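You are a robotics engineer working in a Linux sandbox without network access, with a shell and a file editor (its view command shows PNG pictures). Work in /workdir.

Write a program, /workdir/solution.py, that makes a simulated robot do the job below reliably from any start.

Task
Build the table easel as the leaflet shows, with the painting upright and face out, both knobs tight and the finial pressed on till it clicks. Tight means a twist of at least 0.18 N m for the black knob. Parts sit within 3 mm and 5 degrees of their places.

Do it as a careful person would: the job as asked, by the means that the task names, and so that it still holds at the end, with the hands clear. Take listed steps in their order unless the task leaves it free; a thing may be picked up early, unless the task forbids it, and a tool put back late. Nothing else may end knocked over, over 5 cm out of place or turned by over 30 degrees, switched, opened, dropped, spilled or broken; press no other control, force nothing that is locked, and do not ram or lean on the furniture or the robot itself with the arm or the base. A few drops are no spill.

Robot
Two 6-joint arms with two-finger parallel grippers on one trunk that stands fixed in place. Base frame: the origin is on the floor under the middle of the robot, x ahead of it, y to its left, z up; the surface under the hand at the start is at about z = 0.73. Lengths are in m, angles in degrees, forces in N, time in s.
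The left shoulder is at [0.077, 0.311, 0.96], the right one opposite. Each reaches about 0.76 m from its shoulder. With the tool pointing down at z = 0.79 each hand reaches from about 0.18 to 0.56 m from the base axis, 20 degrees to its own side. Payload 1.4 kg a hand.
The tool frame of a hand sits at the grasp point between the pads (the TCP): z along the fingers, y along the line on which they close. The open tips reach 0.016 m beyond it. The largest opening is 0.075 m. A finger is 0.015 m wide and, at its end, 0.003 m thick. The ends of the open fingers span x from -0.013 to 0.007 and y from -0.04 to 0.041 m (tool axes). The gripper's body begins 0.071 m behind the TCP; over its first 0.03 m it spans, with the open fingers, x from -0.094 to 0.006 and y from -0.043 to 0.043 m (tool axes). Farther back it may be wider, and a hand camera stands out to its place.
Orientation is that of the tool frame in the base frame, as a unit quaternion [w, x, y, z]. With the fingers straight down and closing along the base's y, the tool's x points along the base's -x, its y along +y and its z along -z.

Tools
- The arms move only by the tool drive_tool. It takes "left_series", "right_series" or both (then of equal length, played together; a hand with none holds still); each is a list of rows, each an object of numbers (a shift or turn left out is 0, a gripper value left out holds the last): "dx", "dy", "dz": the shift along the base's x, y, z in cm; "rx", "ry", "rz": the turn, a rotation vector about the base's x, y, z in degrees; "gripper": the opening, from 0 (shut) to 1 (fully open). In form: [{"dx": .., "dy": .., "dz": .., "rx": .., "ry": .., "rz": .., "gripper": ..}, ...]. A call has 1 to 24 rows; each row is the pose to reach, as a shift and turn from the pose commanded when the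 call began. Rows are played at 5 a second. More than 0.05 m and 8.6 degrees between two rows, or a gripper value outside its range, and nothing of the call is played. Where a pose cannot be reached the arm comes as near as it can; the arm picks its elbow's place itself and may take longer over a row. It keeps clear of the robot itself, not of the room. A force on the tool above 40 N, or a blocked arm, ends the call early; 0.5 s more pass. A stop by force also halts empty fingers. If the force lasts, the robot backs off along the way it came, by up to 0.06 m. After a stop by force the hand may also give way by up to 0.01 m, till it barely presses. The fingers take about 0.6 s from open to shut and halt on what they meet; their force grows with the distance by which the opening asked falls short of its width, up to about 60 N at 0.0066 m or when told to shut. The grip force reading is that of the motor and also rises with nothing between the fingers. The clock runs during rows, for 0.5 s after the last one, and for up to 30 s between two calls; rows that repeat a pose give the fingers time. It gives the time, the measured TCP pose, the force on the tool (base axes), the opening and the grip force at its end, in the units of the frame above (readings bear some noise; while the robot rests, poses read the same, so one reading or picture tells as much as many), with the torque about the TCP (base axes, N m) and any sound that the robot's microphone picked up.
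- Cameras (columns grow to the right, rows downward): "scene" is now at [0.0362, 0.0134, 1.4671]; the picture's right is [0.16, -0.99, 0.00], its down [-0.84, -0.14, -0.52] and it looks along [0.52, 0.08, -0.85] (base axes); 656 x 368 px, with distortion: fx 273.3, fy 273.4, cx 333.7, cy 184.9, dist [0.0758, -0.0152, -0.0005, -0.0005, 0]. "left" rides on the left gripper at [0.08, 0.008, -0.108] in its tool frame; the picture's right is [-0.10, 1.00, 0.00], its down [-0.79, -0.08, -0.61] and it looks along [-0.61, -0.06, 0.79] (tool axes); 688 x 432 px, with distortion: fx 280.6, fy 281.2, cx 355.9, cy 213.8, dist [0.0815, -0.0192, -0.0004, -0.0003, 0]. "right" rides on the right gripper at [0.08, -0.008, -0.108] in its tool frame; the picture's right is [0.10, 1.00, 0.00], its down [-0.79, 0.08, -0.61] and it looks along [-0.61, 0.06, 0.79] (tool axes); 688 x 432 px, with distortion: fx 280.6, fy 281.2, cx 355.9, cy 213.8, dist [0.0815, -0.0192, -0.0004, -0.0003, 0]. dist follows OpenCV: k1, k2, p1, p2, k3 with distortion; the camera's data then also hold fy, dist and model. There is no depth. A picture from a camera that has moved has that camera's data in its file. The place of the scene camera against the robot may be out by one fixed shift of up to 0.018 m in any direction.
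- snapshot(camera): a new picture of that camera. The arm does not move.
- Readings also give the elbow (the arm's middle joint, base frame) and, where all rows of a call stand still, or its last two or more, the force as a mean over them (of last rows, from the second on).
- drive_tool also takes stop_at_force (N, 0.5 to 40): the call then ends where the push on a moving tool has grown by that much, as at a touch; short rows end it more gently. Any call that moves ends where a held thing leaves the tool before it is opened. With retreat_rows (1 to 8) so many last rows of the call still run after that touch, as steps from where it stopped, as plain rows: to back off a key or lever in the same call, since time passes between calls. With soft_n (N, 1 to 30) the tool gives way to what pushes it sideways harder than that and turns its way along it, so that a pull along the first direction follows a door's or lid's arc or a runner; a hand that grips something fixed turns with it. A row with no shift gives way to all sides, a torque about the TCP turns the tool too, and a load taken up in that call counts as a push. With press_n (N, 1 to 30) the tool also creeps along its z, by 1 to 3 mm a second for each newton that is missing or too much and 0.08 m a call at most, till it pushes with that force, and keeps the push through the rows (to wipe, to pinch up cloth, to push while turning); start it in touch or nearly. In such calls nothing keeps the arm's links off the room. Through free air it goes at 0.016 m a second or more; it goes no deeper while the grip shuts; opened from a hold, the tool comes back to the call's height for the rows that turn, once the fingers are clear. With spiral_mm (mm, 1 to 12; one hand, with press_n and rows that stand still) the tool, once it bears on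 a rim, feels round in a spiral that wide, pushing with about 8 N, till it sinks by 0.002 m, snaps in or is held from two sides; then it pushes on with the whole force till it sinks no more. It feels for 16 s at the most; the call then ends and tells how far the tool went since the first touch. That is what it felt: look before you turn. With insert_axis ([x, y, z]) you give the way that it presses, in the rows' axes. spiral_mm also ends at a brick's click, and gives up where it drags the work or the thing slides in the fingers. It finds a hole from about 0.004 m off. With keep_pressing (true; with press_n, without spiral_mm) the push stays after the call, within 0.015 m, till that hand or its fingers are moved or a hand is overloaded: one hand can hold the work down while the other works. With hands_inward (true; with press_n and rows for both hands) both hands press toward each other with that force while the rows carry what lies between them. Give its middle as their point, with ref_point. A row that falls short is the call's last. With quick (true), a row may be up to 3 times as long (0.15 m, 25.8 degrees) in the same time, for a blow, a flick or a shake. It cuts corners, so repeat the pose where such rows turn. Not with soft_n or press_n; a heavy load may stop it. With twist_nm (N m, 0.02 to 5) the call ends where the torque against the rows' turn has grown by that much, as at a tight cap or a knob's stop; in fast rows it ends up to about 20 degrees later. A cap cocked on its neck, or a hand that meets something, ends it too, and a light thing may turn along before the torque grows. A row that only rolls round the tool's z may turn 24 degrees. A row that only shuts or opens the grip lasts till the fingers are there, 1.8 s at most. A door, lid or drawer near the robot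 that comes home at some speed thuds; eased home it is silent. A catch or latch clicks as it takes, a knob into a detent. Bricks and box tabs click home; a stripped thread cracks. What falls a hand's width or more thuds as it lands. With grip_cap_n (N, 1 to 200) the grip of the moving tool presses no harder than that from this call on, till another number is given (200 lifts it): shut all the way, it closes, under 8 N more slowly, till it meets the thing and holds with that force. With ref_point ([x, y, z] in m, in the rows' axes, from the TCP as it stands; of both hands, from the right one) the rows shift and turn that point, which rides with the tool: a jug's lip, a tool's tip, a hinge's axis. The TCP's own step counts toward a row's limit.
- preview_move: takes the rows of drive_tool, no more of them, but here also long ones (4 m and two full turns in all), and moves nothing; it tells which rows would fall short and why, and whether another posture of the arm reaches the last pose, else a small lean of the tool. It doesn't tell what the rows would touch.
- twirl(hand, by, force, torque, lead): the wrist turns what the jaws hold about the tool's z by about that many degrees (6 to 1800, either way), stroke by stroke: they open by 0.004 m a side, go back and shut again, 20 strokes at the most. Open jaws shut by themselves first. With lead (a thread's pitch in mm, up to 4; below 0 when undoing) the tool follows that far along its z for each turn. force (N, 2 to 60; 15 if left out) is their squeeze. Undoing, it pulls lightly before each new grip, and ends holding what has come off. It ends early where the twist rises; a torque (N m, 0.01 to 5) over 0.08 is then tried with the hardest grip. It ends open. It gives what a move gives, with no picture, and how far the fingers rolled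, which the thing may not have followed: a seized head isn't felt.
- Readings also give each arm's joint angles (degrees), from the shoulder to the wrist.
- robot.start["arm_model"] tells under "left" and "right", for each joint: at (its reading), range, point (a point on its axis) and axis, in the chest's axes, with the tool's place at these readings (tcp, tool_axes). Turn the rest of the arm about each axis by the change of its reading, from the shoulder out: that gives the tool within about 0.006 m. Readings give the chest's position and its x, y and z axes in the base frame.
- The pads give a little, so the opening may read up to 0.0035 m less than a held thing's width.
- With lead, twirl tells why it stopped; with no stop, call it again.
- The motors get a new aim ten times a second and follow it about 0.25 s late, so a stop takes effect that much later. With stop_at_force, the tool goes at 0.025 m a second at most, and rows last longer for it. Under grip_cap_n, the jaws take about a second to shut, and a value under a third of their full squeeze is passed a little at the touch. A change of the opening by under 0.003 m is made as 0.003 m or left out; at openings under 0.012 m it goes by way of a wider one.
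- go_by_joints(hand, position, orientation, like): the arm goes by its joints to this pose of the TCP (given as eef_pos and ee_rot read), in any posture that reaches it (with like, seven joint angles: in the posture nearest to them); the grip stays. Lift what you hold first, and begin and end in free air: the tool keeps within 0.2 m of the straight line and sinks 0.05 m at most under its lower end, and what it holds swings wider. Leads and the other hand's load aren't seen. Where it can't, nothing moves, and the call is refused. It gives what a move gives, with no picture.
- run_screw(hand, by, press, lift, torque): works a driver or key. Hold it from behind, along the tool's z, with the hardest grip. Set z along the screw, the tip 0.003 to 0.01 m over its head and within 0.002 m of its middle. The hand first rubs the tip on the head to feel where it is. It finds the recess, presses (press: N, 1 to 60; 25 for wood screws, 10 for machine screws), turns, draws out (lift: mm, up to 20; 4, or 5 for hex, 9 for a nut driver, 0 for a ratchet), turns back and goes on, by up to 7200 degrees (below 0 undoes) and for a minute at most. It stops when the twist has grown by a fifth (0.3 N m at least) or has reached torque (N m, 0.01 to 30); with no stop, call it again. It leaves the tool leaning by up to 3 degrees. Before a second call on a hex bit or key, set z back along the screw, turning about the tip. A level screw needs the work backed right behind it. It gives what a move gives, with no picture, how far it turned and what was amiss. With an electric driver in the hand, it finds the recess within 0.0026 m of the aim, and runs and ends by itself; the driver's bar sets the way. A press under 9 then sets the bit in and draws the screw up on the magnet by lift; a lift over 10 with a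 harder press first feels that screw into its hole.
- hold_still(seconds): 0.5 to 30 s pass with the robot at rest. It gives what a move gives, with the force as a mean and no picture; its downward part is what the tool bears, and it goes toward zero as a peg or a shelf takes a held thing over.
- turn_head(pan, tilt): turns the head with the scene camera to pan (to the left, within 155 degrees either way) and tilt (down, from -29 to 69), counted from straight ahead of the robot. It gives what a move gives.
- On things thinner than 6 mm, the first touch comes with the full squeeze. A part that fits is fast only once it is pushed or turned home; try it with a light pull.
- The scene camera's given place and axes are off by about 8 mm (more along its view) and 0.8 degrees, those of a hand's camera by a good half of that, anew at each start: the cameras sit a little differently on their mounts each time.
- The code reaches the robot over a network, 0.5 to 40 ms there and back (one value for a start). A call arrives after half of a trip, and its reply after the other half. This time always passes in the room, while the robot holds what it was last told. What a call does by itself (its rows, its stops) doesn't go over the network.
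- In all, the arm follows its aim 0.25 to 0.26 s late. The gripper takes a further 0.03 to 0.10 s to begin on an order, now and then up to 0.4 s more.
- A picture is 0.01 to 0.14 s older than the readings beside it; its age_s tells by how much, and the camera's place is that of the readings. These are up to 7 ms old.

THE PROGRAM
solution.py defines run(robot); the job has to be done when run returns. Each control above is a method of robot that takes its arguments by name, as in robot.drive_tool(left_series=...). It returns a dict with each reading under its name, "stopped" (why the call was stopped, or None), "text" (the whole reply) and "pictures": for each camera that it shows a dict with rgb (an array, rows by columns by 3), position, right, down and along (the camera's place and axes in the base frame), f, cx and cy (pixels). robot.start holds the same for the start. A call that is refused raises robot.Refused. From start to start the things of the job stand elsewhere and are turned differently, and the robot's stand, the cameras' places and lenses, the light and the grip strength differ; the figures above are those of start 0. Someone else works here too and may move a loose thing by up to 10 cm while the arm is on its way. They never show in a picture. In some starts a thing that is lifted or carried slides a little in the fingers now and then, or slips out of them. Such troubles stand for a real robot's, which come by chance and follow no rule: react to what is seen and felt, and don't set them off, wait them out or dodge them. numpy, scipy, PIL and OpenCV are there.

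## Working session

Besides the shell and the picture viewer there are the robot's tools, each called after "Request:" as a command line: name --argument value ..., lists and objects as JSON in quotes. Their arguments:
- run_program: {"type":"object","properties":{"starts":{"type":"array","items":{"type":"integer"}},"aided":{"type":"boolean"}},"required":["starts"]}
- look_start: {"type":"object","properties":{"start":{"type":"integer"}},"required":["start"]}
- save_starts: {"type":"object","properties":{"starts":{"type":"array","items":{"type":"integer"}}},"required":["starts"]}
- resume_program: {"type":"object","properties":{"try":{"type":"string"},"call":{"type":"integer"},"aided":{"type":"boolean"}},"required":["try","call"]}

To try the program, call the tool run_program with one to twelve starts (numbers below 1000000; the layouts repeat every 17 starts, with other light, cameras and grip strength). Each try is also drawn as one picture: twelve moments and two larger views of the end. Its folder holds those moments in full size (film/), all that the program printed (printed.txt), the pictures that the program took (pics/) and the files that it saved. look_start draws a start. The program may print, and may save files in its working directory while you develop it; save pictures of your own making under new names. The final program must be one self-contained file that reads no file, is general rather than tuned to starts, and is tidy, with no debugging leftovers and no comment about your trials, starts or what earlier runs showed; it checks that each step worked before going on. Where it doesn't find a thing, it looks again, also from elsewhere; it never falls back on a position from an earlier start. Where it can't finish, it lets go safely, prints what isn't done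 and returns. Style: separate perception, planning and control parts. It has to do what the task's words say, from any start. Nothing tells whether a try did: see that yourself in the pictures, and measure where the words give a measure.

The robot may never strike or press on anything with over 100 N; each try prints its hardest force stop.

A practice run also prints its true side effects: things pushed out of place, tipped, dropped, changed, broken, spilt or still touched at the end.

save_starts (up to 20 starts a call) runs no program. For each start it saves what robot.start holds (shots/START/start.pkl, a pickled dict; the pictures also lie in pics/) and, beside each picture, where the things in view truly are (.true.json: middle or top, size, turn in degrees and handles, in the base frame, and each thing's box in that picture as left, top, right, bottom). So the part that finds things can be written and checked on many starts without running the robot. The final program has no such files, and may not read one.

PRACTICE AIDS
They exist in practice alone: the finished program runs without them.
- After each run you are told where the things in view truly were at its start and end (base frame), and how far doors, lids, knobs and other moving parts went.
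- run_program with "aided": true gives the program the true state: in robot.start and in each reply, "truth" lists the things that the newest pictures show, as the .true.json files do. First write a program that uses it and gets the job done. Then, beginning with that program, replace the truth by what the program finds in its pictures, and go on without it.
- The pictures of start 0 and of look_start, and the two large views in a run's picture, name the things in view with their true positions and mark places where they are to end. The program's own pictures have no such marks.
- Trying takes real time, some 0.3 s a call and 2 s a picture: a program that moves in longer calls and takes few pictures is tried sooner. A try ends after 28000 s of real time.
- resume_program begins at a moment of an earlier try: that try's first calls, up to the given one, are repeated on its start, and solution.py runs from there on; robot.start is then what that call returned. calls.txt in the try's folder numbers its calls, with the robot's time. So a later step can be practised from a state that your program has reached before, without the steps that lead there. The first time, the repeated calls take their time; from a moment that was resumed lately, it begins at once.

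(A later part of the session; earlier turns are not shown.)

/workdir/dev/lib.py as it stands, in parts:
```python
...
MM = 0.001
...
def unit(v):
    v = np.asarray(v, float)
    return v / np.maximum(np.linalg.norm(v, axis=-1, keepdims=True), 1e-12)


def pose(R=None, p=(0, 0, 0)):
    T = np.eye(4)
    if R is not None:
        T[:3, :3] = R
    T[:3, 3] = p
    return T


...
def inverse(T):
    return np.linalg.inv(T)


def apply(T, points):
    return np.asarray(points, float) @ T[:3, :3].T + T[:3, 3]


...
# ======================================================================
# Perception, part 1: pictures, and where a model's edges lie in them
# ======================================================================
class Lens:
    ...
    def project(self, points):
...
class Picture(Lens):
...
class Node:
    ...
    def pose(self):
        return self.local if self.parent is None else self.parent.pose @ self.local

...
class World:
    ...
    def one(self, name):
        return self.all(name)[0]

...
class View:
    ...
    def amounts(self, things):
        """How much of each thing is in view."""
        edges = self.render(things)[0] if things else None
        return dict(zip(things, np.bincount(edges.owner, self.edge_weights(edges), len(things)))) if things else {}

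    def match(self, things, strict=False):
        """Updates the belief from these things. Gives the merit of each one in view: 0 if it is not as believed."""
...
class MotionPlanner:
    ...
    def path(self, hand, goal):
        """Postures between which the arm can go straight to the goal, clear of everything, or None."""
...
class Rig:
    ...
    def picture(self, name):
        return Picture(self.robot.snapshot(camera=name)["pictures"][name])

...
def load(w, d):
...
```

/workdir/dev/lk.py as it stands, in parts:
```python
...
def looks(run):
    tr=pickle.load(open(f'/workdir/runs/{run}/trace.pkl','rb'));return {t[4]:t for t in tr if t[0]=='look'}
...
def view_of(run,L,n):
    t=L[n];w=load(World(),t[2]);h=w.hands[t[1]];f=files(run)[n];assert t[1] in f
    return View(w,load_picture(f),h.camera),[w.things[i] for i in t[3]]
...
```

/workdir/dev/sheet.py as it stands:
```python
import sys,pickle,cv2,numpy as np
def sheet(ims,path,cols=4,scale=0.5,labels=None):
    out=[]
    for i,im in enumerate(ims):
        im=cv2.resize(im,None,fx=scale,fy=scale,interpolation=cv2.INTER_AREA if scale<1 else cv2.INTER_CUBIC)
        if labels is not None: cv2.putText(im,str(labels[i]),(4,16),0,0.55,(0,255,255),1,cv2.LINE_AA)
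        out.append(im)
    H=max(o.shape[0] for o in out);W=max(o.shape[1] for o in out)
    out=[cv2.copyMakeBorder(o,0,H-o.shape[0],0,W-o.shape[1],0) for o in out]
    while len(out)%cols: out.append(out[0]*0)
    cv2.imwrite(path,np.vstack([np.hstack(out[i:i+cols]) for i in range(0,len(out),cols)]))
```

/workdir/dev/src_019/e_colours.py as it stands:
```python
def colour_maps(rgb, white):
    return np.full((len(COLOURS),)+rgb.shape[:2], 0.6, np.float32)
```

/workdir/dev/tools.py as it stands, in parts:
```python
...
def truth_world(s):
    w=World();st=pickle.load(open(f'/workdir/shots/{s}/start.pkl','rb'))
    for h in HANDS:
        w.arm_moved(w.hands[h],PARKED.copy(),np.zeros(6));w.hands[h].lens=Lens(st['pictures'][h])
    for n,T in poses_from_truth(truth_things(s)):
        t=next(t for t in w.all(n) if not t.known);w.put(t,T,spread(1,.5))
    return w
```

```bash
cd /workdir/runs; sed -n 491,568p 027_start20/log.txt | grep -v -E "outlook|ways" | cut -c1-170
```

```text
 813.4 STEP left collar
 813.4   head #422 13.0 [0.82]
 813.4  route collar 2.6 right goal [-3.  6. 14.] [ 0.35 -0.61 -0.71] [ 0.87  0.5  -0.  ] [0.366, 0.077, 0.98]
 826.3   look right #426 6 bad: [] [('collar', 0.85, '[-0.1 -0.8 0.3|-0.1 0.1 -0.8]')]
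 828.3   look right #428 6 bad: [] [('collar', 0.91, '[0.2 0.4 -0.2|-0.0 0.0 -0.5]')]
 832.1   reach [0.8 -0.1 -0.4|-0.2 0.2 -0.1]
 833.0   grip 0.0186 0.02 58.3
 835.2   look right #433 5 bad: [] [('collar', 0.92, '[0.2 -0.3 0.1|-0.7 -0.4 0.0]')]
 835.2  route collar 0.4 right goal [-4.  7. 14.] [ 0.35 -0.6  -0.72] [ 0.87  0.5  -0.  ] [0.366, 0.077, 0.98]
 835.2 CHECKPOINT 433 holding left collar
 843.7   move to 29.0: height 26.2 off [[0.4, 0.7, -0.0]] rot [ 0.3 -0.3  0. ] sd 1.38 F [1.7, -0.5, 2.9] base [299. 119.] -178
 843.7   look right #437 6 bad: ['holder'] [('collar', 0.87, '[-0.2 -0.2 -0.1|-0.0 0.1 -0.0]'), ('upright', 0.68, '[-0.9 -0.3 0.0|-0.0 0.1 0.0]')]
 843.7   seen height 26.1 off [[0.8, 0.8, -0.0]] rot [ 0.3 -0.3 -0. ] sd 0.97 F [1.7, -0.5, 2.9] base [299. 119.] -178
 847.2   look left #439 9 bad: [] [('collar', 0.75, '[0.9 0.3 -0.9|0.1 -0.2 -0.1]'), ('upright', 0.83, '[1.3 0.3 -0.8|-0.1 -0.1 -0.2]')]
 847.2   seen height 26.0 off [[0.7, 0.5, -0.0]] rot [ 0.4 -0.4  0.1] sd 0.38 F [2.4, 0.5, 4.1] base [299. 119.] -178
 849.0   move to 23.0: height 22.3 off [[-1.0, 1.1, -0.0]] rot [ 0.2  0.1 -0.3] sd 0.54 F [5.1, 2.8, 2.5] base [299. 119.] -178
 851.0   move to 10.0: height 17.2 off [[-1.6, -3.3, 0.0]] rot [-1.   0.8  0.2] sd 0.68 F [-0.2, -2.4, 4.1] base [299. 119.] -178
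 851.0   look right #442 6 bad: [] [('collar', 0.82, '[-0.0 -0.2 -0.1|0.1 -0.1 0.0]'), ('upright', 0.82, '[-1.1 -3.0 -0.2|0.5 0.1 0.3]')]
 851.0   look left #443 9 bad: ['base'] [('collar', 0.84, '[-0.5 -0.5 0.4|-0.5 0.4 0.0]'), ('upright', 0.78, '[-0.1 0.4 0.3|0.2 -0.1 0.2]')]
 851.0   seen height 17.4 off [[-0.8, 1.5, 0.0]] rot [-2.1  1.2 -0.2] sd 0.51 F [-0.2, -2.4, 4.1] base [299. 120.] -178
 853.5   move to 29.0: height 29.9 off [[0.4, 0.1, 0.0]] rot [-0.1  0.2 -0.1] sd 0.81 F [-6.7, -6.1, -4.8] base [299. 120.] -178
 855.2   move to 23.0: height 23.2 off [[0.4, 0.6, 0.0]] rot [-0.   0.1 -0.1] sd 0.83 F [0.6, -0.8, 2.3] base [299. 120.] -178
 857.2   move to 10.0: height 17.7 off [[-1.7, -3.5, -0.0]] rot [-0.9  0.9  0.3] sd 0.88 F [1.6, -0.9, 5.8] base [299. 120.] -178
 857.2   look right #447 7 bad: [] [('collar', 0.84, '[0.1 0.0 -0.1|0.4 -0.3 0.0]'), ('upright', 0.8, '[0.0 -0.1 -0.5|0.1 -0.1 0.1]')]
 857.2   look left #448 10 bad: ['mast', 'base'] [('collar', 0.89, '[0.2 0.3 0.2|-0.0 0.1 -0.0]'), ('upright', 0.78, '[0.4 1.0 0.3|0.1 -0.0 -0.1]')]
 857.2   seen height 18.0 off [[-1.2, -3.1, -0.0]] rot [-0.7  0.8  0.3] sd 0.44 F [1.6, -0.9, 5.8] base [299. 120.] -178
 859.8   move to 29.0: height 29.6 off [[0.7, -0.6, -0.0]] rot [-0.2  0.   0. ] sd 0.73 F [-0.9, 1.1, -5.2] base [299. 120.] -178
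 861.5   move to 23.0: height 22.6 off [[-0.2, 1.2, 0.0]] rot [ 0.1 -0.2 -0.2] sd 0.75 F [-0.6, -0.6, 3.6] base [299. 120.] -178
 863.5   move to 10.0: height 18.3 off [[-2.5, -3.9, -0.0]] rot [-1.1  1.2  0.3] sd 0.82 F [1.7, -1.3, 5.6] base [299. 120.] -178
 863.5   look right #452 7 bad: [] [('collar', 0.83, '[0.0 -0.0 0.0|0.2 -0.2 0.0]'), ('upright', 0.81, '[-1.1 -0.0 0.2|0.1 0.1 -0.0]')]
 863.5   look left #453 10 bad: ['mast'] [('collar', 0.86, '[-0.1 0.1 0.1|-0.1 0.1 0.0]'), ('upright', 0.74, '[0.1 0.6 0.2|0.0 -0.0 -0.0]')]
 863.5   seen height 18.0 off [[-1.8, -3.9, -0.0]] rot [-1.1  1.   0.3] sd 0.41 F [1.7, -1.3, 5.6] base [299. 120.] -178
 866.0   move to 29.0: height 28.9 off [[0.9, 0.2, 0.0]] rot [-0.2 -0.2 -0.1] sd 0.72 F [-1.6, 0.0, -4.8] base [299. 120.] -178
 867.7   move to 23.0: height 21.8 off [[-1.2, 0.9, 0.0]] rot [0.3 0.1 0.1] sd 0.74 F [1.2, 0.9, 3.4] base [299. 120.] -178
 869.7   move to 10.0: height 17.8 off [[-3.0, -3.2, -0.0]] rot [-0.9  0.8  0.1] sd 0.80 F [1.6, -1.9, 5.6] base [299. 120.] -178
 869.7   look right #457 7 bad: [] [('collar', 0.83, '[0.0 -0.0 -0.0|0.3 -0.2 0.0]'), ('upright', 0.81, '[-0.2 -0.1 -0.2|0.0 -0.0 0.0]')]
 869.7   look left #458 10 bad: ['mast', 'base'] [('collar', 0.86, '[0.2 0.3 0.1|-0.0 0.0 0.0]'), ('upright', 0.76, '[0.2 0.7 0.2|0.0 -0.0 -0.1]')]
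 869.7   seen height 17.9 off [[-2.6, -3.1, -0.0]] rot [-0.8  0.7  0.1] sd 0.38 F [1.6, -1.9, 5.6] base [300. 120.] -178
 872.2   move to 29.0: height 28.8 off [[-0.2, -0.1, -0.0]] rot [-0.1 -0.1 -0.2] sd 0.69 F [-0.6, 1.0, -5.1] base [300. 120.] -178
 873.9   move to 23.0: height 23.3 off [[-0.6, -0.2, -0.0]] rot [ 0.   0.  -0.2] sd 0.72 F [1.3, 0.0, 4.2] base [300. 120.] -178
 875.9   move to 10.0: height 18.3 off [[-2.4, -3.4, -0.0]] rot [-0.8  0.9  0.2] sd 0.78 F [2.0, -2.9, 5.6] base [300. 120.] -178
 875.9   look right #462 7 bad: [] [('collar', 0.84, '[0.0 -0.0 0.0|0.1 -0.1 0.0]'), ('upright', 0.8, '[0.4 -0.3 0.3|0.0 -0.1 0.0]')]
 875.9   look left #463 10 bad: ['mast', 'base'] [('collar', 0.87, '[-0.0 0.1 0.0|0.0 -0.0 0.0]'), ('upright', 0.75, '[0.0 0.5 0.1|0.0 0.0 -0.1]')]
 875.9   seen height 18.0 off [[-2.5, -3.3, -0.0]] rot [-0.8  0.9  0.3] sd 0.36 F [2.0, -2.9, 5.6] base [300. 120.] -178
 878.4   move to 29.0: height 28.2 off [[0.5, -0.4, -0.0]] rot [-0.1 -0.1  0. ] sd 0.67 F [-1.0, 0.4, -4.7] base [300. 120.] -178
 880.1   move to 23.0: height 23.9 off [[-1.6, 0.7, 0.0]] rot [ 0.1  0.3 -0.3] sd 0.70 F [-0.1, 0.0, 3.4] base [300. 120.] -178
 882.1   move to 10.0: height 18.2 off [[-2.6, -3.0, -0.0]] rot [-1.1  1.   0. ] sd 0.78 F [1.4, -0.5, 5.3] base [300. 120.] -178
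 882.1   look right #467 7 bad: [] [('collar', 0.83, '[0.0 -0.0 0.1|-0.0 0.0 0.0]'), ('upright', 0.8, '[0.1 -0.0 0.2|0.0 -0.0 0.1]')]
 882.1   look left #468 10 bad: ['mast', 'base'] [('collar', 0.87, '[-0.1 -0.2 -0.0|-0.1 0.0 0.0]'), ('upright', 0.77, '[0.0 0.3 0.0|0.0 -0.0 -0.1]')]
 882.1   seen height 18.0 off [[-2.9, -3.2, -0.0]] rot [-1.3  1.   0. ] sd 0.36 F [1.4, -0.5, 5.3] base [300. 120.] -178
 884.5   move to 29.0: height 29.4 off [[0.3, 0.2, 0.0]] rot [ 0.1 -0.   0.3] sd 0.69 F [-2.0, -0.2, -5.8] base [300. 120.] -178
 886.3   move to 23.0: height 23.3 off [[0.3, 0.1, 0.0]] rot [-0.2 -0.  -0. ] sd 0.73 F [1.1, -2.0, 3.7] base [300. 120.] -178
 888.2   move to 10.0: height 17.9 off [[-1.8, -2.7, -0.0]] rot [-1.   0.9  0.2] sd 0.79 F [-1.9, -3.2, 4.6] base [300. 120.] -178
 888.2   look right #472 7 bad: [] [('collar', 0.83, '[0.0 -0.0 0.0|0.2 -0.1 0.0]'), ('upright', 0.79, '[-0.5 -0.0 0.1|0.0 -0.0 0.1]')]
 888.2   look left #473 10 bad: ['mast', 'base'] [('collar', 0.89, '[0.1 0.3 0.1|-0.1 0.1 -0.0]'), ('upright', 0.76, '[-0.0 0.3 0.1|0.0 0.0 -0.1]')]
 888.2   seen height 17.9 off [[-1.1, -2.5, -0.0]] rot [-0.9  0.8  0.3] sd 0.34 F [-1.9, -3.2, 4.6] base [300. 120.] -178
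 890.7   move to 29.0: height 30.5 off [[0.2, -0.3, -0.0]] rot [-0.2  0.   0.1] sd 0.67 F [-2.2, 0.8, -6.0] base [300. 120.] -178
 892.5   move to 23.0: height 23.7 off [[-0.2, -0.1, -0.0]] rot [-0.  0.  0.] sd 0.71 F [2.0, -1.5, 3.6] base [300. 120.] -178
 894.4   move to 10.0: height 18.0 off [[-3.3, -4.1, -0.1]] rot [-1.3  1.2  0.3] sd 0.78 F [2.6, -1.0, 5.3] base [300. 120.] -178
 894.4   look right #477 7 bad: [] [('collar', 0.83, '[0.0 0.0 0.0|0.2 -0.1 -0.0]'), ('upright', 0.78, '[-0.3 0.2 -0.0|0.0 0.0 -0.1]')]
 894.4   look left #478 10 bad: ['mast', 'base'] [('collar', 0.91, '[-0.1 -0.0 -0.0|-0.1 0.1 0.0]'), ('upright', 0.77, '[-0.0 0.2 0.0|0.0 -0.0 -0.0]')]
 894.4   seen height 18.0 off [[-3.2, -4.3, -0.1]] rot [-1.2  1.2  0.4] sd 0.33 F [2.6, -1.0, 5.3] base [300. 120.] -178
 896.9   move to 29.0: height 28.6 off [[0.7, -0.6, -0.0]] rot [ 0.  -0.1 -0. ] sd 0.66 F [-0.9, 0.9, -5.4] base [300. 120.] -178
 898.6   move to 23.0: height 23.7 off [[-0.1, 0.3, 0.0]] rot [-0.1 -0.  -0.1] sd 0.69 F [0.7, -0.3, 4.7] base [300. 120.] -178
 900.6   move to 10.0: height 18.0 off [[-3.4, -3.7, -0.1]] rot [-1.   1.   0.3] sd 0.76 F [1.3, -1.6, 6.1] base [300. 120.] -178
 900.6   look right #482 7 bad: [] [('collar', 0.82, '[0.0 0.0 0.0|0.4 -0.2 0.0]'), ('upright', 0.8, '[0.2 0.4 -0.0|0.1 -0.1 -0.0]')]
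 900.6   look left #483 10 bad: ['base'] [('collar', 0.89, '[0.2 0.3 0.0|0.2 -0.1 0.0]'), ('upright', 0.75, '[0.2 0.5 0.1|0.0 0.0 -0.1]')]
 900.6   seen height 18.0 off [[-3.1, -3.9, -0.1]] rot [-0.6  0.8  0.4] sd 0.33 F [1.3, -1.6, 6.1] base [300. 120.] -178
 903.0   move to 29.0: height 30.3 off [[-0.1, -0.2, -0.0]] rot [-0.1  0.2  0. ] sd 0.64 F [-1.2, 0.6, -5.2] base [300. 120.] -178
 904.8   move to 23.0: height 23.9 off [[-1.1, 0.4, 0.0]] rot [-0.   0.2 -0. ] sd 0.68 F [0.3, -0.6, 3.3] base [300. 120.] -178
 906.8   move to 10.0: height 18.1 off [[-3.5, -4.2, -0.1]] rot [-1.2  1.1  0.1] sd 0.76 F [1.7, -0.5, 4.4] base [300. 120.] -178
 906.8   look right #487 7 bad: [] [('collar', 0.82, '[-0.0 -0.0 0.1|0.1 -0.0 0.0]'), ('upright', 0.77, '[-0.0 -0.0 0.1|0.0 -0.0 0.0]')]
 906.8   look left #488 10 bad: ['base'] [('collar', 0.88, '[0.0 0.1 -0.0|-0.1 0.0 0.0]'), ('upright', 0.76, '[0.1 0.2 0.0|0.0 -0.0 -0.0]')]
 906.8   seen height 18.1 off [[-3.5, -4.1, -0.1]] rot [-1.3  1.2  0.2] sd 0.33 F [1.7, -0.5, 4.4] base [300. 120.] -177
 909.2   move to 29.0: height 29.7 off [[0.1, -0.0, 0.0]] rot [-0.1 -0.  -0.1] sd 0.67 F [-2.1, 0.8, -4.8] base [300. 120.] -177
 911.0 SETBACK the left collar does not go in
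 911.0 STEP left collar
```

```bash
cd /workdir/dev; cat src/e_colours.py; grep -n "def \|^class " src/d_edges.py; sed -n '/^class Picture/,/def block/p' src/d_edges.py; python - <<'E'
import json,glob
for s in range(17):
    T={}
    for f in glob.glob(f'../shots/{s}/pics/*.true.json'):
        for t in json.load(open(f)): T[t['name']]=t
    p,b=T.get('landscape painting'),T.get('fittings board')
    print(s,p and (p['centre'][:2],p['yaw'],p['tilt']),b and (p['yaw']-b['yaw'])%360, T['easel ledge']['centre'],T['easel ledge']['yaw'],end=' | ')
E
```

```text
# ======================================================================
# Perception, part 2: colours
# ======================================================================

# Per colour, in the logarithms of (brightness, red / green, green / blue): the mean, and the lower triangle of its spread.
PALETTE = {
    "beech": ((4.77, 0.30, 0.45), (0.38, -0.05, 0.04, -0.065, 0.026, 0.035)),
    "birch": ((5.15, 0.14, 0.30), (0.28, -0.025, 0.028, -0.03, 0.014, 0.027)),
    "walnut": ((4.15, 0.37, 0.39), (0.31, -0.022, 0.05, -0.07, 0.043, 0.055)),
    "brass": ((4.45, 0.28, 1.05), (0.42, -0.03, 0.1, -0.14, 0.07, 0.17)),
    "black": ((3.85, 0.08, 0.15), (0.33, -0.03, 0.055, -0.06, 0.075, 0.066)),
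    "canvas": ((4.95, 0.08, 0.18), (0.33, -0.017, 0.03, -0.042, 0.024, 0.035)),
    "sky": ((5.06, -0.08, 0.01), (0.25, 0.023, 0.045, 0.0, 0.04, 0.025)),
    "field": ((4.56, 0.09, 0.79), (0.25, 0.04, 0.2, 0.0, 0.23, 0.1)),
    "green top": ((4.45, -0.23, 0.21), (0.35, 0.0, 0.04, 0.0, 0.0, 0.04)),
    "blue top": ((4.8, -0.115, -0.07), (0.3, 0.0, 0.035, 0.0, 0.02, 0.03))}
TABLE_SHADE = np.array([4.6, -0.235, 0.215])


def shades(rgb):
    """A picture in the palette's terms, balanced so that the green table looks as it usually does."""
    red, green, blue = np.log(cv2.GaussianBlur(rgb.astype(np.float32), (0, 0), 0.8) + 8).transpose(2, 0, 1)
    shade = np.array([(red + green + blue) / 3, red - green, green - blue])
    table = shade[:, (shade[0] > 3.6) & (shade[1] < -0.11) & (shade[2] > 0.05) & (shade[2] < 0.4)]
    if table.shape[1] > 2500:
        shade -= ((np.median(table, 1) - TABLE_SHADE) * (0.6, 1, 1)).astype(np.float32)[:, None, None]
    return shade


def colour_maps(rgb):
    """For each colour, how well (0 to 255) each pixel may be of it."""
    shade, likely = shades(rgb).reshape(3, -1), []
    for mean, triangle in (PALETTE[colour] for colour in COLOURS):
        root = np.zeros((3, 3), np.float32)
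        root[np.tril_indices(3)] = triangle
        off = np.linalg.inv(root) @ (shade - np.float32(mean)[:, None])
        likely.append(1 / np.square(np.square(1 + np.einsum("in,in->n", off, off) / 5)))
    likely = np.array(likely).reshape(-1, *rgb.shape[:2])
    return np.minimum(330 * likely / (likely + 0.3 * likely.max(0) + 0.008), 255).astype(np.uint8)
5:class Lens:
8:    def __init__(self, data):
14:    def project(self, points):
24:    def pixel_slopes(self, points):
29:    def rays(self, pixels):
34:    def inside(self, pixels, margin=4):
38:    def index_of(self, pixels):
43:    def silhouette(self, placed, colours=None):
57:class Picture(Lens):
58:    def __init__(self, data):
67:    def read(image, pixels):
74:    def slopes(self):
82:    def edge_maps(self):
94:    def evidence(self, slack):
105:    def evidence_at(self, index, layer, slack):
108:    def colour_agreement(self, skin):
111:    def block(self, placed):
116:    def colour_maps(self):
126:def grown(mask, steps):
130:def direction_of(normal):
134:class Samples:
137:    def __init__(self, **columns):
140:    def __len__(self):
143:    def pick(self, which):
147:def outline(picture, shape, T, spacing):
172:def skin_spots(picture, shape, T, most=70):
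184:def unhidden(picture, placed, wanted, sampler):
208:def visible_edges(picture, placed, wanted, up, spacing=4.0):
215:def visible_skin(picture, placed, wanted, edges):
222:def thin_out_crowded(samples, spacing):
234:def nearest_edges(picture, samples, scale):
class Picture(Lens):
    def __init__(self, data):
        super().__init__(data)
        self.rgb = np.asarray(data["rgb"])
        axes = Rotation.from_matrix(np.c_[data["right"], data["down"], data["along"]])
        self.stated_pose = pose(axes.as_matrix(), data["position"])
        self.blocked = np.zeros((self.height, self.width), bool)
        self._evidence = {}

    @staticmethod
    def read(image, pixels):
        """The image's values at an n x m x 2 array of pixel positions."""
        pixels = pixels.astype(np.float32)
        return cv2.remap(image, pixels[..., 0], pixels[..., 1], cv2.INTER_LINEAR,
                         borderMode=cv2.BORDER_REPLICATE)

    def slopes(self):
        """Relative changes of brightness and hue per pixel, along columns and rows."""
        light = cv2.GaussianBlur((self.rgb.astype(np.float32) / 255) ** EDGE_GAMMA, (0, 0), 0.6)
        colour = cv2.transform(light, np.array([[0.33, 0.5, 0.17], [0.9, -0.9, 0], [0.3, 0.3, -0.6]]))
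        level = cv2.GaussianBlur(colour[..., 0], (0, 0), 4.0)[..., None] + 0.2 ** EDGE_GAMMA
        return [cv2.Scharr(colour, cv2.CV_32F, *d) / (32 * EDGE_GAMMA * level) for d in ((1, 0), (0, 1))]

    def edge_maps(self):
        """For each of some directions, how clearly (0 to 255) an edge with that normal crosses each pixel."""
        dx, dy = self.slopes
        xx, xy, yy = (cv2.GaussianBlur(np.einsum("ijk,ijk->ij", a, b), (0, 0), 0.7) for a, b in ((dx, dx), (dx, dy), (dy, dy)))
        maps = []
        for k in range(DIRECTIONS):
            c, s = math.cos(k * math.pi / DIRECTIONS), math.sin(k * math.pi / DIRECTIONS)
            across = np.maximum(c * c * xx + 2 * c * s * xy + s * s * yy, 0)
            strength = np.maximum(np.sqrt(across) - 1.3 * np.sqrt(np.maximum(xx + yy - across, 0)), 0)
            maps.append((255 * strength / (strength + 0.04)).astype(np.uint8))
        return maps

    def evidence(self, slack):
        """The edge maps, spread by `slack` pixels, and under them the colour maps: one array."""
        if slack not in self._evidence:
            size = 2 * slack + 1
            edges = [cv2.blur(cv2.dilate(m, np.ones((size, size))), (size, size)) if slack else m for m in self.edge_maps]
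            maps = np.array(edges + [cv2.blur(m, (size, size)) for m in self.colour_maps])
            maps[:, [0, -1]] = maps[:, :, [0, -1]] = UNSEEN_EVIDENCE
            maps[:, self.blocked] = UNSEEN_EVIDENCE
            self._evidence[slack] = maps
        return self._evidence[slack]

    def evidence_at(self, index, layer, slack):
        return self.evidence(slack).ravel().take(layer * (self.height * self.width) + index) * np.float32(1 / 255)

    def colour_agreement(self, skin):
        return self.colour_maps.reshape(len(COLOURS), -1)[skin.colour, self.index_of(skin.pixel)] / 255

    def block(self, placed):Traceback (most recent call last):
  File "<stdin>", line 5, in <module>
TypeError: string indices must be integers, not 'str'
```

```bash
cd /workdir/dev; sed -n '/^class Finder/,$p' src/g_finder.py
```

```text
class Finder:
    """Gathers shots, and puts the things that it finds in them into the belief."""

    def __init__(self, world):
        self.world, self.shots, self.random = world, [], np.random.default_rng(0)

    def keep(self, view, found=()):
        """Keeps a view, in which some things were found as believed."""
        anchors = [thing for thing in found if found[thing] and thing.kind.lies_flat]
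        self.shots.append(Shot(view, min(anchors, default=self.world.origin,
                                         key=lambda thing: np.trace(self.world.doubt(thing, self.world.lens)))))

    def sightings(self, kind):
        known, board = [thing for thing in self.world.things if thing.known], self.world.one("board")
        for shot in self.shots:
            shot.claim(known, kind.shape)
        seats = [board.pose @ seat for seat in SEATS.get(kind.name, ()) if board.known]
        return Search(kind, self.shots, Ground([thing for thing in known if thing.kind.lies_flat]), self.random).run(seats)

    def find_flat(self, thing):
        best = next(iter(self.sightings(thing.kind)), None)
        note("  find", thing.kind.name, best and (best.pose[:2, 3].round(3).tolist(), round(heading(best.pose) / DEG), round(float(best.merit), 2)))  # DEV
        if best and best.merit > 0.45:
            self.world.put(thing, best.pose, on_a_level(best.pose, 20, 2, 0.3, 0.05))

    def find_easel(self, view):
        """Tries the base, with all that is built on it, wherever there seems to be a base."""
        base, best = self.world.one("base"), (0.0, None)
        easel = [thing for thing in self.world.things if thing.root is base and thing.shape.radius > 60 * MM]
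        for sighting, quarters in itertools.product(self.sightings(base.kind), range(4)):
            T = sighting.pose @ turn_z(quarters * 90 * DEG)
            self.world.put(base, T, on_a_level(T, 8, 4, 0.3, 0.05))
            fit = view.best_fit(easel)
            if fit and fit.holds(base):
                best = max(best, (fit.worth, fit.values[self.world.nodes.index(base)]), key=lambda pair: pair[0])
        self.world.forget(base)
        note("  find easel", best[1] is not None and (best[1][:2, 3].round(3).tolist(), round(heading(best[1]) / DEG), round(float(best[0]), 2)))  # DEV
        if best[1] is not None:
            T = shift(*best[1][:2, 3], TABLE_Z) @ turn_z(heading(best[1]))
            self.world.put(base, T, on_a_level(T, 20, 2, 0.3, 0.05))

    def find_boards(self):
        """Finds the tray and the board, which face the robot. They look alike, but the tray bears beech parts."""
        boards, shot = [self.world.one("tray"), self.world.one("board")], self.shots[-1]
        for thing in boards[::-1]:
            self.find_flat(thing)
        poses = [thing.pose @ turn_z(-90 * DEG * round(heading(thing.pose) / (90 * DEG) + 1)) for thing in boards if thing.known]
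        poses.sort(key=lambda T: -shot.picture.colour_maps[COLOURS.index("beech")][shot.cover([(boards[0].shape, T)])].mean())
        for k, thing in enumerate(boards):
            self.world.forget(thing)
            if len(poses) == 2:
                self.world.put(thing, poses[k], on_a_level(poses[k], 20, 2, 0.3, 0.05))

    def find_flat_things(self, view):
        """Starts afresh with a view from afar, and finds in it the base and the boards if they are missing."""
        base, lost = self.world.one("base"), [thing for thing in self.world.things if thing.kind.lies_flat and not thing.known]
        view.match([thing for thing in self.world.things if thing.known and thing.shape.radius > 60 * MM])
        self.shots = [Shot(view, self.world.origin)]
        if base in lost:
            self.find_easel(view)
        if set(lost) - {base}:
            self.find_boards()
        new = [thing for thing in lost if thing.known]
        if new:
            view.accept(view.settle(new, np.zeros(len(self.world.cov)), (3, 2, 1.5, 1)))
        self.shots = []
        self.keep(view, view.match([thing for thing in self.world.things if thing.known and thing.kind.lies_flat]))

    def accept(self, thing, T):
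        anchor = min((shot.anchor for shot in self.shots), key=lambda node: np.linalg.norm(node.pose[:3, 3] - T[:3, 3]))
        tilt = min(4, 0.07 / thing.shape.radius)
        self.world.put(thing, T, on_a_level(T, 1.2, 1.5 * tilt, 1.0, tilt), None, anchor)

    def has_room(self, sighting):
        """Whether a sighted part would lie clear of the parts that are known."""
        parts = Space([(thing.shape, thing.pose) for thing in self.world.things if thing.known and not thing.kind.lies_flat])
        return parts.clearance(place_balls(sighting.pose, sighting.kind.balls), table=False) > -5 * MM

    def find_parts(self, least):
        """Finds the missing parts that the shots show with some merit, the clearest first. Gives places where the others may be."""
        while True:
            missing = [thing for thing in self.world.things if not (thing.known or thing.place or thing.kind.lies_flat)]
            sightings = [sighting for kind in dict.fromkeys(thing.kind for thing in missing)
                         for sighting in self.sightings(kind) if self.has_room(sighting)]
            sightings.sort(key=lambda sighting: -sighting.merit - 0.08 * math.log(sighting.kind.shape.radius))
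            note("  find", *["%s %d,%d %.2f/%d;" % (s.kind.name, *s.middle[:2] * 1e3, s.merit, s.close_views) for s in sightings if s.merit > 0.5])  # DEV
            clear = [sighting for sighting in sightings if sighting.merit > least and sighting.close_views >= 2]
            if not clear:
                return [max((s for s in sightings if s.kind is kind), key=lambda s: s.merit).middle
                        for kind in dict.fromkeys(s.kind for s in sightings if s.merit > 0.45)]
            for sighting in clear:
                thing = next((thing for thing in missing if thing.kind is sighting.kind and not thing.known), None)
                if thing and sighting.merit > clear[0].merit - 0.09 and self.has_room(sighting):
                    self.accept(thing, sighting.pose)


# ======================================================================
# Perception, part 6: what else stands about
# ======================================================================

class Clutter:
    """Whatever is no part of the job, as columns that stand on a grid."""

    CELL, LOW, TALL, GIVE = 0.008, 0.15, 0.55, 0.006
    XS, YS, ZS = np.arange(0.0, 0.95, CELL), np.arange(-0.9, 0.9, CELL), np.arange(CELL / 2, TALL + 0.05, CELL)

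    def __init__(self, heights):
        self.heights = heights
        self.distance = (distance_transform_edt(self.ZS > heights[..., None]) * self.CELL + self.GIVE - self.CELL / 2).astype(np.float32)

    def gaps(self, x, y, z):
        cells = [np.clip((value - axis[0]) / self.CELL + 0.5, 0, len(axis) - 1).astype(np.int32)
                 for value, axis in ((x, self.XS), (y, self.YS), (z - TABLE_Z, self.ZS))]
        return self.distance[tuple(cells)]

    def raised(self):
        """The same, with room for low things anywhere."""
        return Clutter(np.maximum(self.heights, self.LOW))

    @classmethod
    def limits(cls, right_edge=-0.62):
        """What stands on the table within reach is low; the leaflets and walls beyond may be tall."""
        return np.where((cls.XS[:, None] < 0.68) & (cls.YS < 0.62) & (cls.YS > right_edge), cls.LOW, cls.TALL)

    @classmethod
    def seen_in(cls, shots, things):
        """Cuts away all that any shot sees through, to a table top or a board."""
        cells = np.stack(np.meshgrid(cls.XS, cls.YS, cls.ZS[::2] + TABLE_Z, indexing="ij"), -1).astype(np.float32)
        cut, strange = np.zeros((2,) + cells.shape[:3], bool)
        placed = [(thing.shape, thing.pose) for thing in things if thing.known]
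        for shot in shots:
            picture, boards = shot.picture, shot.cover(placed, ["birch"])
            colour = dict(zip(COLOURS, picture.colour_maps > 150))
            bare = ~grown(~(colour["green top"] | colour["blue top"] | colour["birch"] & boards), 1) & ~shot.unseen
            back = inverse(shot.pose).astype(np.float32)
            points = cells @ back[:3, :3].T + back[:3, 3]
            index = picture.index_of(picture.project(points))
            cut |= bare.take(index) & (points[..., 2] > 0.02)
            strange |= ~(grown(bare | shot.cover(placed), 3) | shot.unseen).take(index) & (points[..., 2] > 0.02)
        limits = cls.limits(cls.YS[np.argmax(cut[:, :, 0].sum(0) > 8)] - 2 * cls.CELL)
        strange[limits > cls.LOW] = True
        heights = np.minimum(np.cumprod(strange & ~cut, 2).sum(2) * 2 * cls.CELL, limits)
        feet = np.concatenate([cells[:, :, 0], np.full(heights.shape + (1,), 6 * MM)], -1)
        heights[Space(placed).clearance(feet[..., None, :], table=False) < 0] = 0
        return cls(cv2.morphologyEx(heights, cv2.MORPH_OPEN, np.ones((3, 3))))
```

```bash
cd /workdir/dev; cat tools.py | head -40; python - <<'E'
import json,glob
for s in range(17):
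    T={}
    for f in glob.glob(f'../shots/{s}/pics/*.true.json'):
        d=json.load(open(f))
        for t in (d if isinstance(d,list) else d.get('things',d)): T[t['name']]=t
    p,b,l=T.get('landscape painting'),T.get('fittings board'),T.get('easel ledge')
    print(s,p and (p['centre'][:2],p['yaw'],p['tilt']),b and (p['yaw']-b['yaw'])%360, l and (l['centre'],l['yaw']))
E
sed -n 172,221p src/d_edges.py
```

```text
from lib import *
import pickle,json,time
from sheet import sheet
np.set_printoptions(precision=2,suppress=True,linewidth=170)
U6=np.r_[[1e3]*3,[1/DEG]*3]
NAMES={'easel base':'base','easel upright':'upright','easel mast':'mast','stop peg':'peg','easel ledge':'ledge','landscape painting':'painting','canvas holder':'holder','top rail':'rail','brass collar':'collar','black knob':'knob','walnut finial':'finial','fittings board':'board'}
def read_q(r,h): return joints_for(h,from_quaternion(r[h+'_ee_rot'],r[h+'_eef_pos']))
def truth_pose(t):
    n=NAMES[t['name']];k=KINDS[n];R=turn_z(t['yaw']*DEG)
    if n in('upright','mast','peg'):R=R@turn_x(-90*DEG)
    if n=='holder':R=R@turn_y(math.pi)@turn_z(math.pi)
    if n=='finial':R=R@turn_x(-82*DEG)
    return shift(*t['centre'])@R@shift(*-k.shape.middle)
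def draw(view,nodes=None,z=1.0,centre=None,size=None,gam=0.8,marks=None):
    P=view.picture;w=view.world;nodes=nodes or [t for t in w.things if t.known]
    size=size or (int(P.width*z),int(P.height*z));c=np.array([P.width/2,P.height/2]) if centre is None else P.project(apply(inverse(view.pose),centre))
    s=-z if view.camera is not w.head else z
    M=np.array([[s,0,size[0]/2-s*c[0]],[0,s,size[1]/2-s*c[1]]]);im=cv2.warpAffine((255*(P.rgb[:,:,::-1]/255.)**gam).astype(np.uint8),M,size,flags=cv2.INTER_CUBIC)
    if nodes:
        E,S=view.render(nodes,4/max(1,z/1.5))
        for p,o in zip(E.pixel@M[:,:2].T+M[:,2],E.owner):
            ok=None if marks is None else marks.get(nodes[o])
            cv2.circle(im,tuple((p*16).astype(int)),12,(255,255,0) if ok is None else (0,255,0) if ok else (0,0,255),-1,cv2.LINE_AA,4)
    return im
import glob
NAMES['ribbed parts board']='tray'
def truth_things(s):
    d={}
    for f in sorted(glob.glob(f'/workdir/shots/{s}/pics/*.true.json')):
        for t in json.load(open(f))['things']: d[(t['name'],tuple(t['centre']))]=t
    return list(d.values())
def poses_from_truth(things):
    out=[(NAMES[t['name']],truth_pose(t)) for t in things if t['name'] in NAMES and NAMES[t['name']] not in('tray','board')]
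    m=next(T for n,T in out if n=='mast');p=next(T for n,T in out if n=='painting')
    c=apply(m,(0.0185*-1,0,0.1195));out.append(('tray',shift(c[0],c[1],TABLE_Z)@turn_z(heading(m))))
    c=apply(p,(0,-0.1,0));out.append(('board',shift(c[0],c[1],TABLE_Z)@turn_z(heading(p)+math.pi/2)))
    return out
def truth_world(s):
    w=World();st=pickle.load(open(f'/workdir/shots/{s}/start.pkl','rb'))
    for h in HANDS:
0 ([0.533, -0.309], 180.0, 0) None ([0.539, 0.519, 0.754], 26.0)
1 ([0.533, -0.309], 180.0, 0) 270.0 ([0.595, 0.516, 0.752], 34.0)
2 ([0.583, -0.359], 180.0, 0) None ([0.525, 0.456, 0.753], 159.0)
3 ([0.53, -0.202], 176.0, 0) None ([0.608, 0.645, 0.74], 0.0)
4 ([0.533, -0.409], 180.0, 0) None ([0.494, 0.398, 0.754], -8.0)
5 ([0.53, -0.318], -176.0, 0) None ([0.515, 0.529, 0.751], -157.0)
6 ([0.583, -0.309], 180.0, 0) None ([0.447, 0.496, 0.754], -1.0)
7 ([0.533, -0.309], 180.0, 0) None ([0.467, 0.509, 0.753], -166.0)
8 ([0.519, -0.305], 177.0, 0) 270.0 ([0.615, 0.541, 0.75], -51.0)
9 ([0.527, -0.499], 179.0, 0) None ([0.567, 0.326, 0.749], 168.0)
10 ([0.583, -0.359], 180.0, 0) None ([0.654, 0.487, 0.751], -167.0)
11 ([0.583, -0.359], 180.0, 0) None ([0.635, 0.444, 0.753], 173.0)
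12 ([0.528, -0.357], 177.0, 0) None ([0.616, 0.458, 0.749], -24.0)
13 ([0.528, -0.393], 178.0, 0) None ([0.553, 0.411, 0.754], -145.0)
14 ([0.527, -0.294], 179.0, 0) 270.0 ([0.539, 0.5, 0.754], -24.0)
15 ([0.533, -0.209], 180.0, 0) None ([0.58, 0.573, 0.754], 4.0)
16 ([0.536, -0.323], -173.0, 0) None ([0.553, 0.525, 0.754], 16.0)
def skin_spots(picture, shape, T, most=70):
    """Points of known colour on those faces of a shape that face the camera."""
    point = apply(T, shape.skin)
    pixel = picture.project(point)
    facing = -np.sum(unit(point) * (shape.skin_normal @ T[:3, :3].T), 1)
    good = np.flatnonzero((facing > 0.25 + 0.5 * (np.arange(len(point)) * 0.382 % 1)) & (shape.skin_colour >= 0)
                          & (point[:, 2] > 0.02) & picture.inside(pixel))
    good = good[::max(1, math.ceil(len(good) / most))]
    return Samples(local=shape.skin[good], point=point[good], pixel=pixel[good], colour=shape.skin_colour[good],
                   normal=np.tile([0.6, 0.8], (len(good), 1)), owner=np.zeros(len(good), int))


def unhidden(picture, placed, wanted, sampler):
    """The samples of the wanted ones among the placed (shape, pose in camera axes) pairs that nothing hides."""
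    parts = [sampler(picture, *placed[index]) for index in wanted]
    samples = Samples(**{k: np.concatenate([p.__dict__[k] for p in parts]) for k in parts[0].__dict__})
    samples.owner = np.repeat(wanted, [len(p) for p in parts])
    seen = np.ones(len(samples), bool)
    rays = unit(samples.point)
    reach = np.linalg.norm(samples.point, axis=1)
    aside = np.c_[samples.normal, np.zeros(len(samples))] * (2.5 * samples.point[:, 2:] / picture.focal[0])
    for index, (shape, T) in enumerate(placed):
        middle = apply(T, shape.middle)
        ahead = np.clip(rays @ middle, 0, reach)
        near = seen & (np.linalg.norm(rays * ahead[:, None] - middle, axis=1) < shape.radius + 0.004)
        if not near.any():
            continue
        back = inverse(T)
        own, other = np.flatnonzero(near & (samples.owner == index)), np.flatnonzero(near & (samples.owner != index))
        nearer = (1 - 0.002 / reach[other])[:, None]
        probes = [apply(back, (samples.point[other] + side * aside[other]) * nearer) for side in (-1, 1)]
        hidden = shape.hides(back[:3, 3], np.concatenate([samples.local[own]] + probes))
        seen[np.r_[own, other, other][hidden]] = False
    return samples.pick(seen)


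def visible_edges(picture, placed, wanted, up, spacing=4.0):
    samples = unhidden(picture, placed, wanted, functools.partial(outline, spacing=spacing))
    samples.trust = samples.trust * np.where(samples.contour & (samples.far_face @ up < -0.8), 0.45, 1.0)
    samples.line = samples.line + 1000 * samples.owner
    return thin_out_crowded(samples, spacing)


def visible_skin(picture, placed, wanted, edges):
    samples = unhidden(picture, placed, wanted, skin_spots)
    if len(samples) and len(edges):
        samples = samples.pick(cKDTree(edges.pixel).query(samples.pixel)[0] > 1.6)
    return samples
```

View /workdir/runs/030_start20/pics/943_left.png

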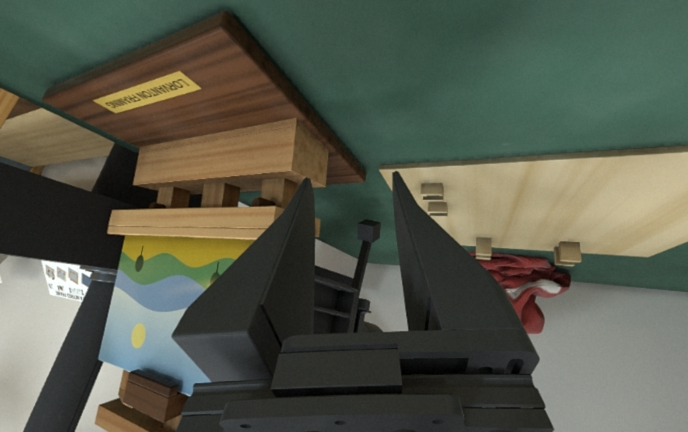

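```bash
cd /workdir/dev; cat > pw.py <<'E'
from tools import *
tr=pickle.load(open('../runs/030_start20/trace.pkl','rb'))
import os
files=sorted(glob.glob('../runs/030_start20/pics/*.png'),key=lambda f:int(os.path.basename(f).split('_')[0]))
print(len(files),[t[4] for t in tr if t[0]=='look'][:5],files[:6])
E
python pw.py; cat lk.py; ls ../runs/029_start20/pics | wc -l;  ls ../runs/029_start20/pics | head -5
```

```text
32 [853, 855, 858, 861, 863] ['../runs/030_start20/pics/908_left.png', '../runs/030_start20/pics/910_left.png', '../runs/030_start20/pics/911_right.png', '../runs/030_start20/pics/913_scene.png', '../runs/030_start20/pics/916_right.png', '../runs/030_start20/pics/918_right.png']
from tools import *
import sys
def looks(run):
    tr=pickle.load(open(f'/workdir/runs/{run}/trace.pkl','rb'));return {t[4]:t for t in tr if t[0]=='look'}
def files(run):
    fs=[f for f in sorted(glob.glob(f'/workdir/runs/{run}/pics/*.png'),key=lambda f:int(f.split('/')[-1].split('_')[0])) if not f.split('/')[-1].startswith('000')]
    ns=[int(l.split()[0]) for l in open(f'/workdir/runs/{run}/calls.txt') if 'snapshot' in l]
    return dict(zip(ns[::-1],fs[::-1]))
def load_picture(f):
    d=json.load(open(f[:-4]+'.json'));d['rgb']=cv2.imread(f)[:,:,::-1].copy();return Picture(d)
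def view_of(run,L,n):
    t=L[n];w=load(World(),t[2]);h=w.hands[t[1]];f=files(run)[n];assert t[1] in f
    return View(w,load_picture(f),h.camera),[w.things[i] for i in t[3]]
if __name__=='__main__':
    run=sys.argv[1];L=looks(run);ims=[];ns=list(map(int,sys.argv[2:]))
    for n in ns:
        v,wanted=view_of(run,L,n);w=v.world
        near=[t for t in w.things if t.known and np.linalg.norm(t.middle-v.pose[:3,3])<0.4+t.shape.radius]
        f=v.match(near);ims.append(draw(v,near,marks=f))
    sheet(ims,'/tmp/lk.png',2,1.0,ns)
70
257_left.json
257_left.png
259_left.json
259_left.png
260_right.json
```

```bash
cd /workdir/dev; cat > pw.py <<'E'
from lk import *
ims=[];lab=[]
for run in sys.argv[1:]:
    L=looks(run);F=files(run)
    for n in L:
        try: v,wanted=view_of(run,L,n)
        except Exception as e: print(n,repr(e));continue
        w=v.world;p=w.one('painting')
        if not p.known: continue
        T=inverse(v.pose)@p.pose;eye=inverse(T)[:3,3];side=np.sign(eye[1])
        if v.amounts([p])[p]<5: continue
        v.match([t for t in w.things if t.known and np.linalg.norm(t.middle-v.pose[:3,3])<0.4+t.shape.radius]);T=inverse(v.pose)@p.pose
        g=np.stack(np.meshgrid(np.arange(-85,85)*-side,[side*7.9],np.arange(110,0,-1),indexing='ij'),-1)[:,0].transpose(1,0,2)*MM
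        px=v.picture.project(apply(T,g.reshape(-1,3))).reshape(110,170,2)
        ims.append(cv2.remap(v.picture.rgb[:,:,::-1].copy(),px[...,0].astype(np.float32),px[...,1].astype(np.float32),cv2.INTER_LINEAR));lab.append(f'{n} {abs(unit(eye-p.shape.middle)[1]):.2f}')
for s in (0,3,8,9,15,16):
    w=truth_world(s);w=w[0] if isinstance(w,tuple) else w
    st=pickle.load(open(f'/workdir/shots/{s}/start.pkl','rb'));P=Picture(st['pictures']['scene']);p=w.one('painting');T=inverse(P.stated_pose)@p.pose
    g=np.stack(np.meshgrid(np.arange(-85,85),[-7.9],np.arange(110,0,-1),indexing='ij'),-1)[:,0].transpose(1,0,2)*MM
    px=P.project(apply(T,g.reshape(-1,3))).reshape(110,170,2)
    ims.append(cv2.remap(P.rgb[:,:,::-1].copy(),px[...,0].astype(np.float32),px[...,1].astype(np.float32),cv2.INTER_LINEAR));lab.append(s)
sheet(ims,'/tmp/pw.png',6,1.0,lab)
E
python pw.py 029_start20 030_start20
```

```text
(no output)
```

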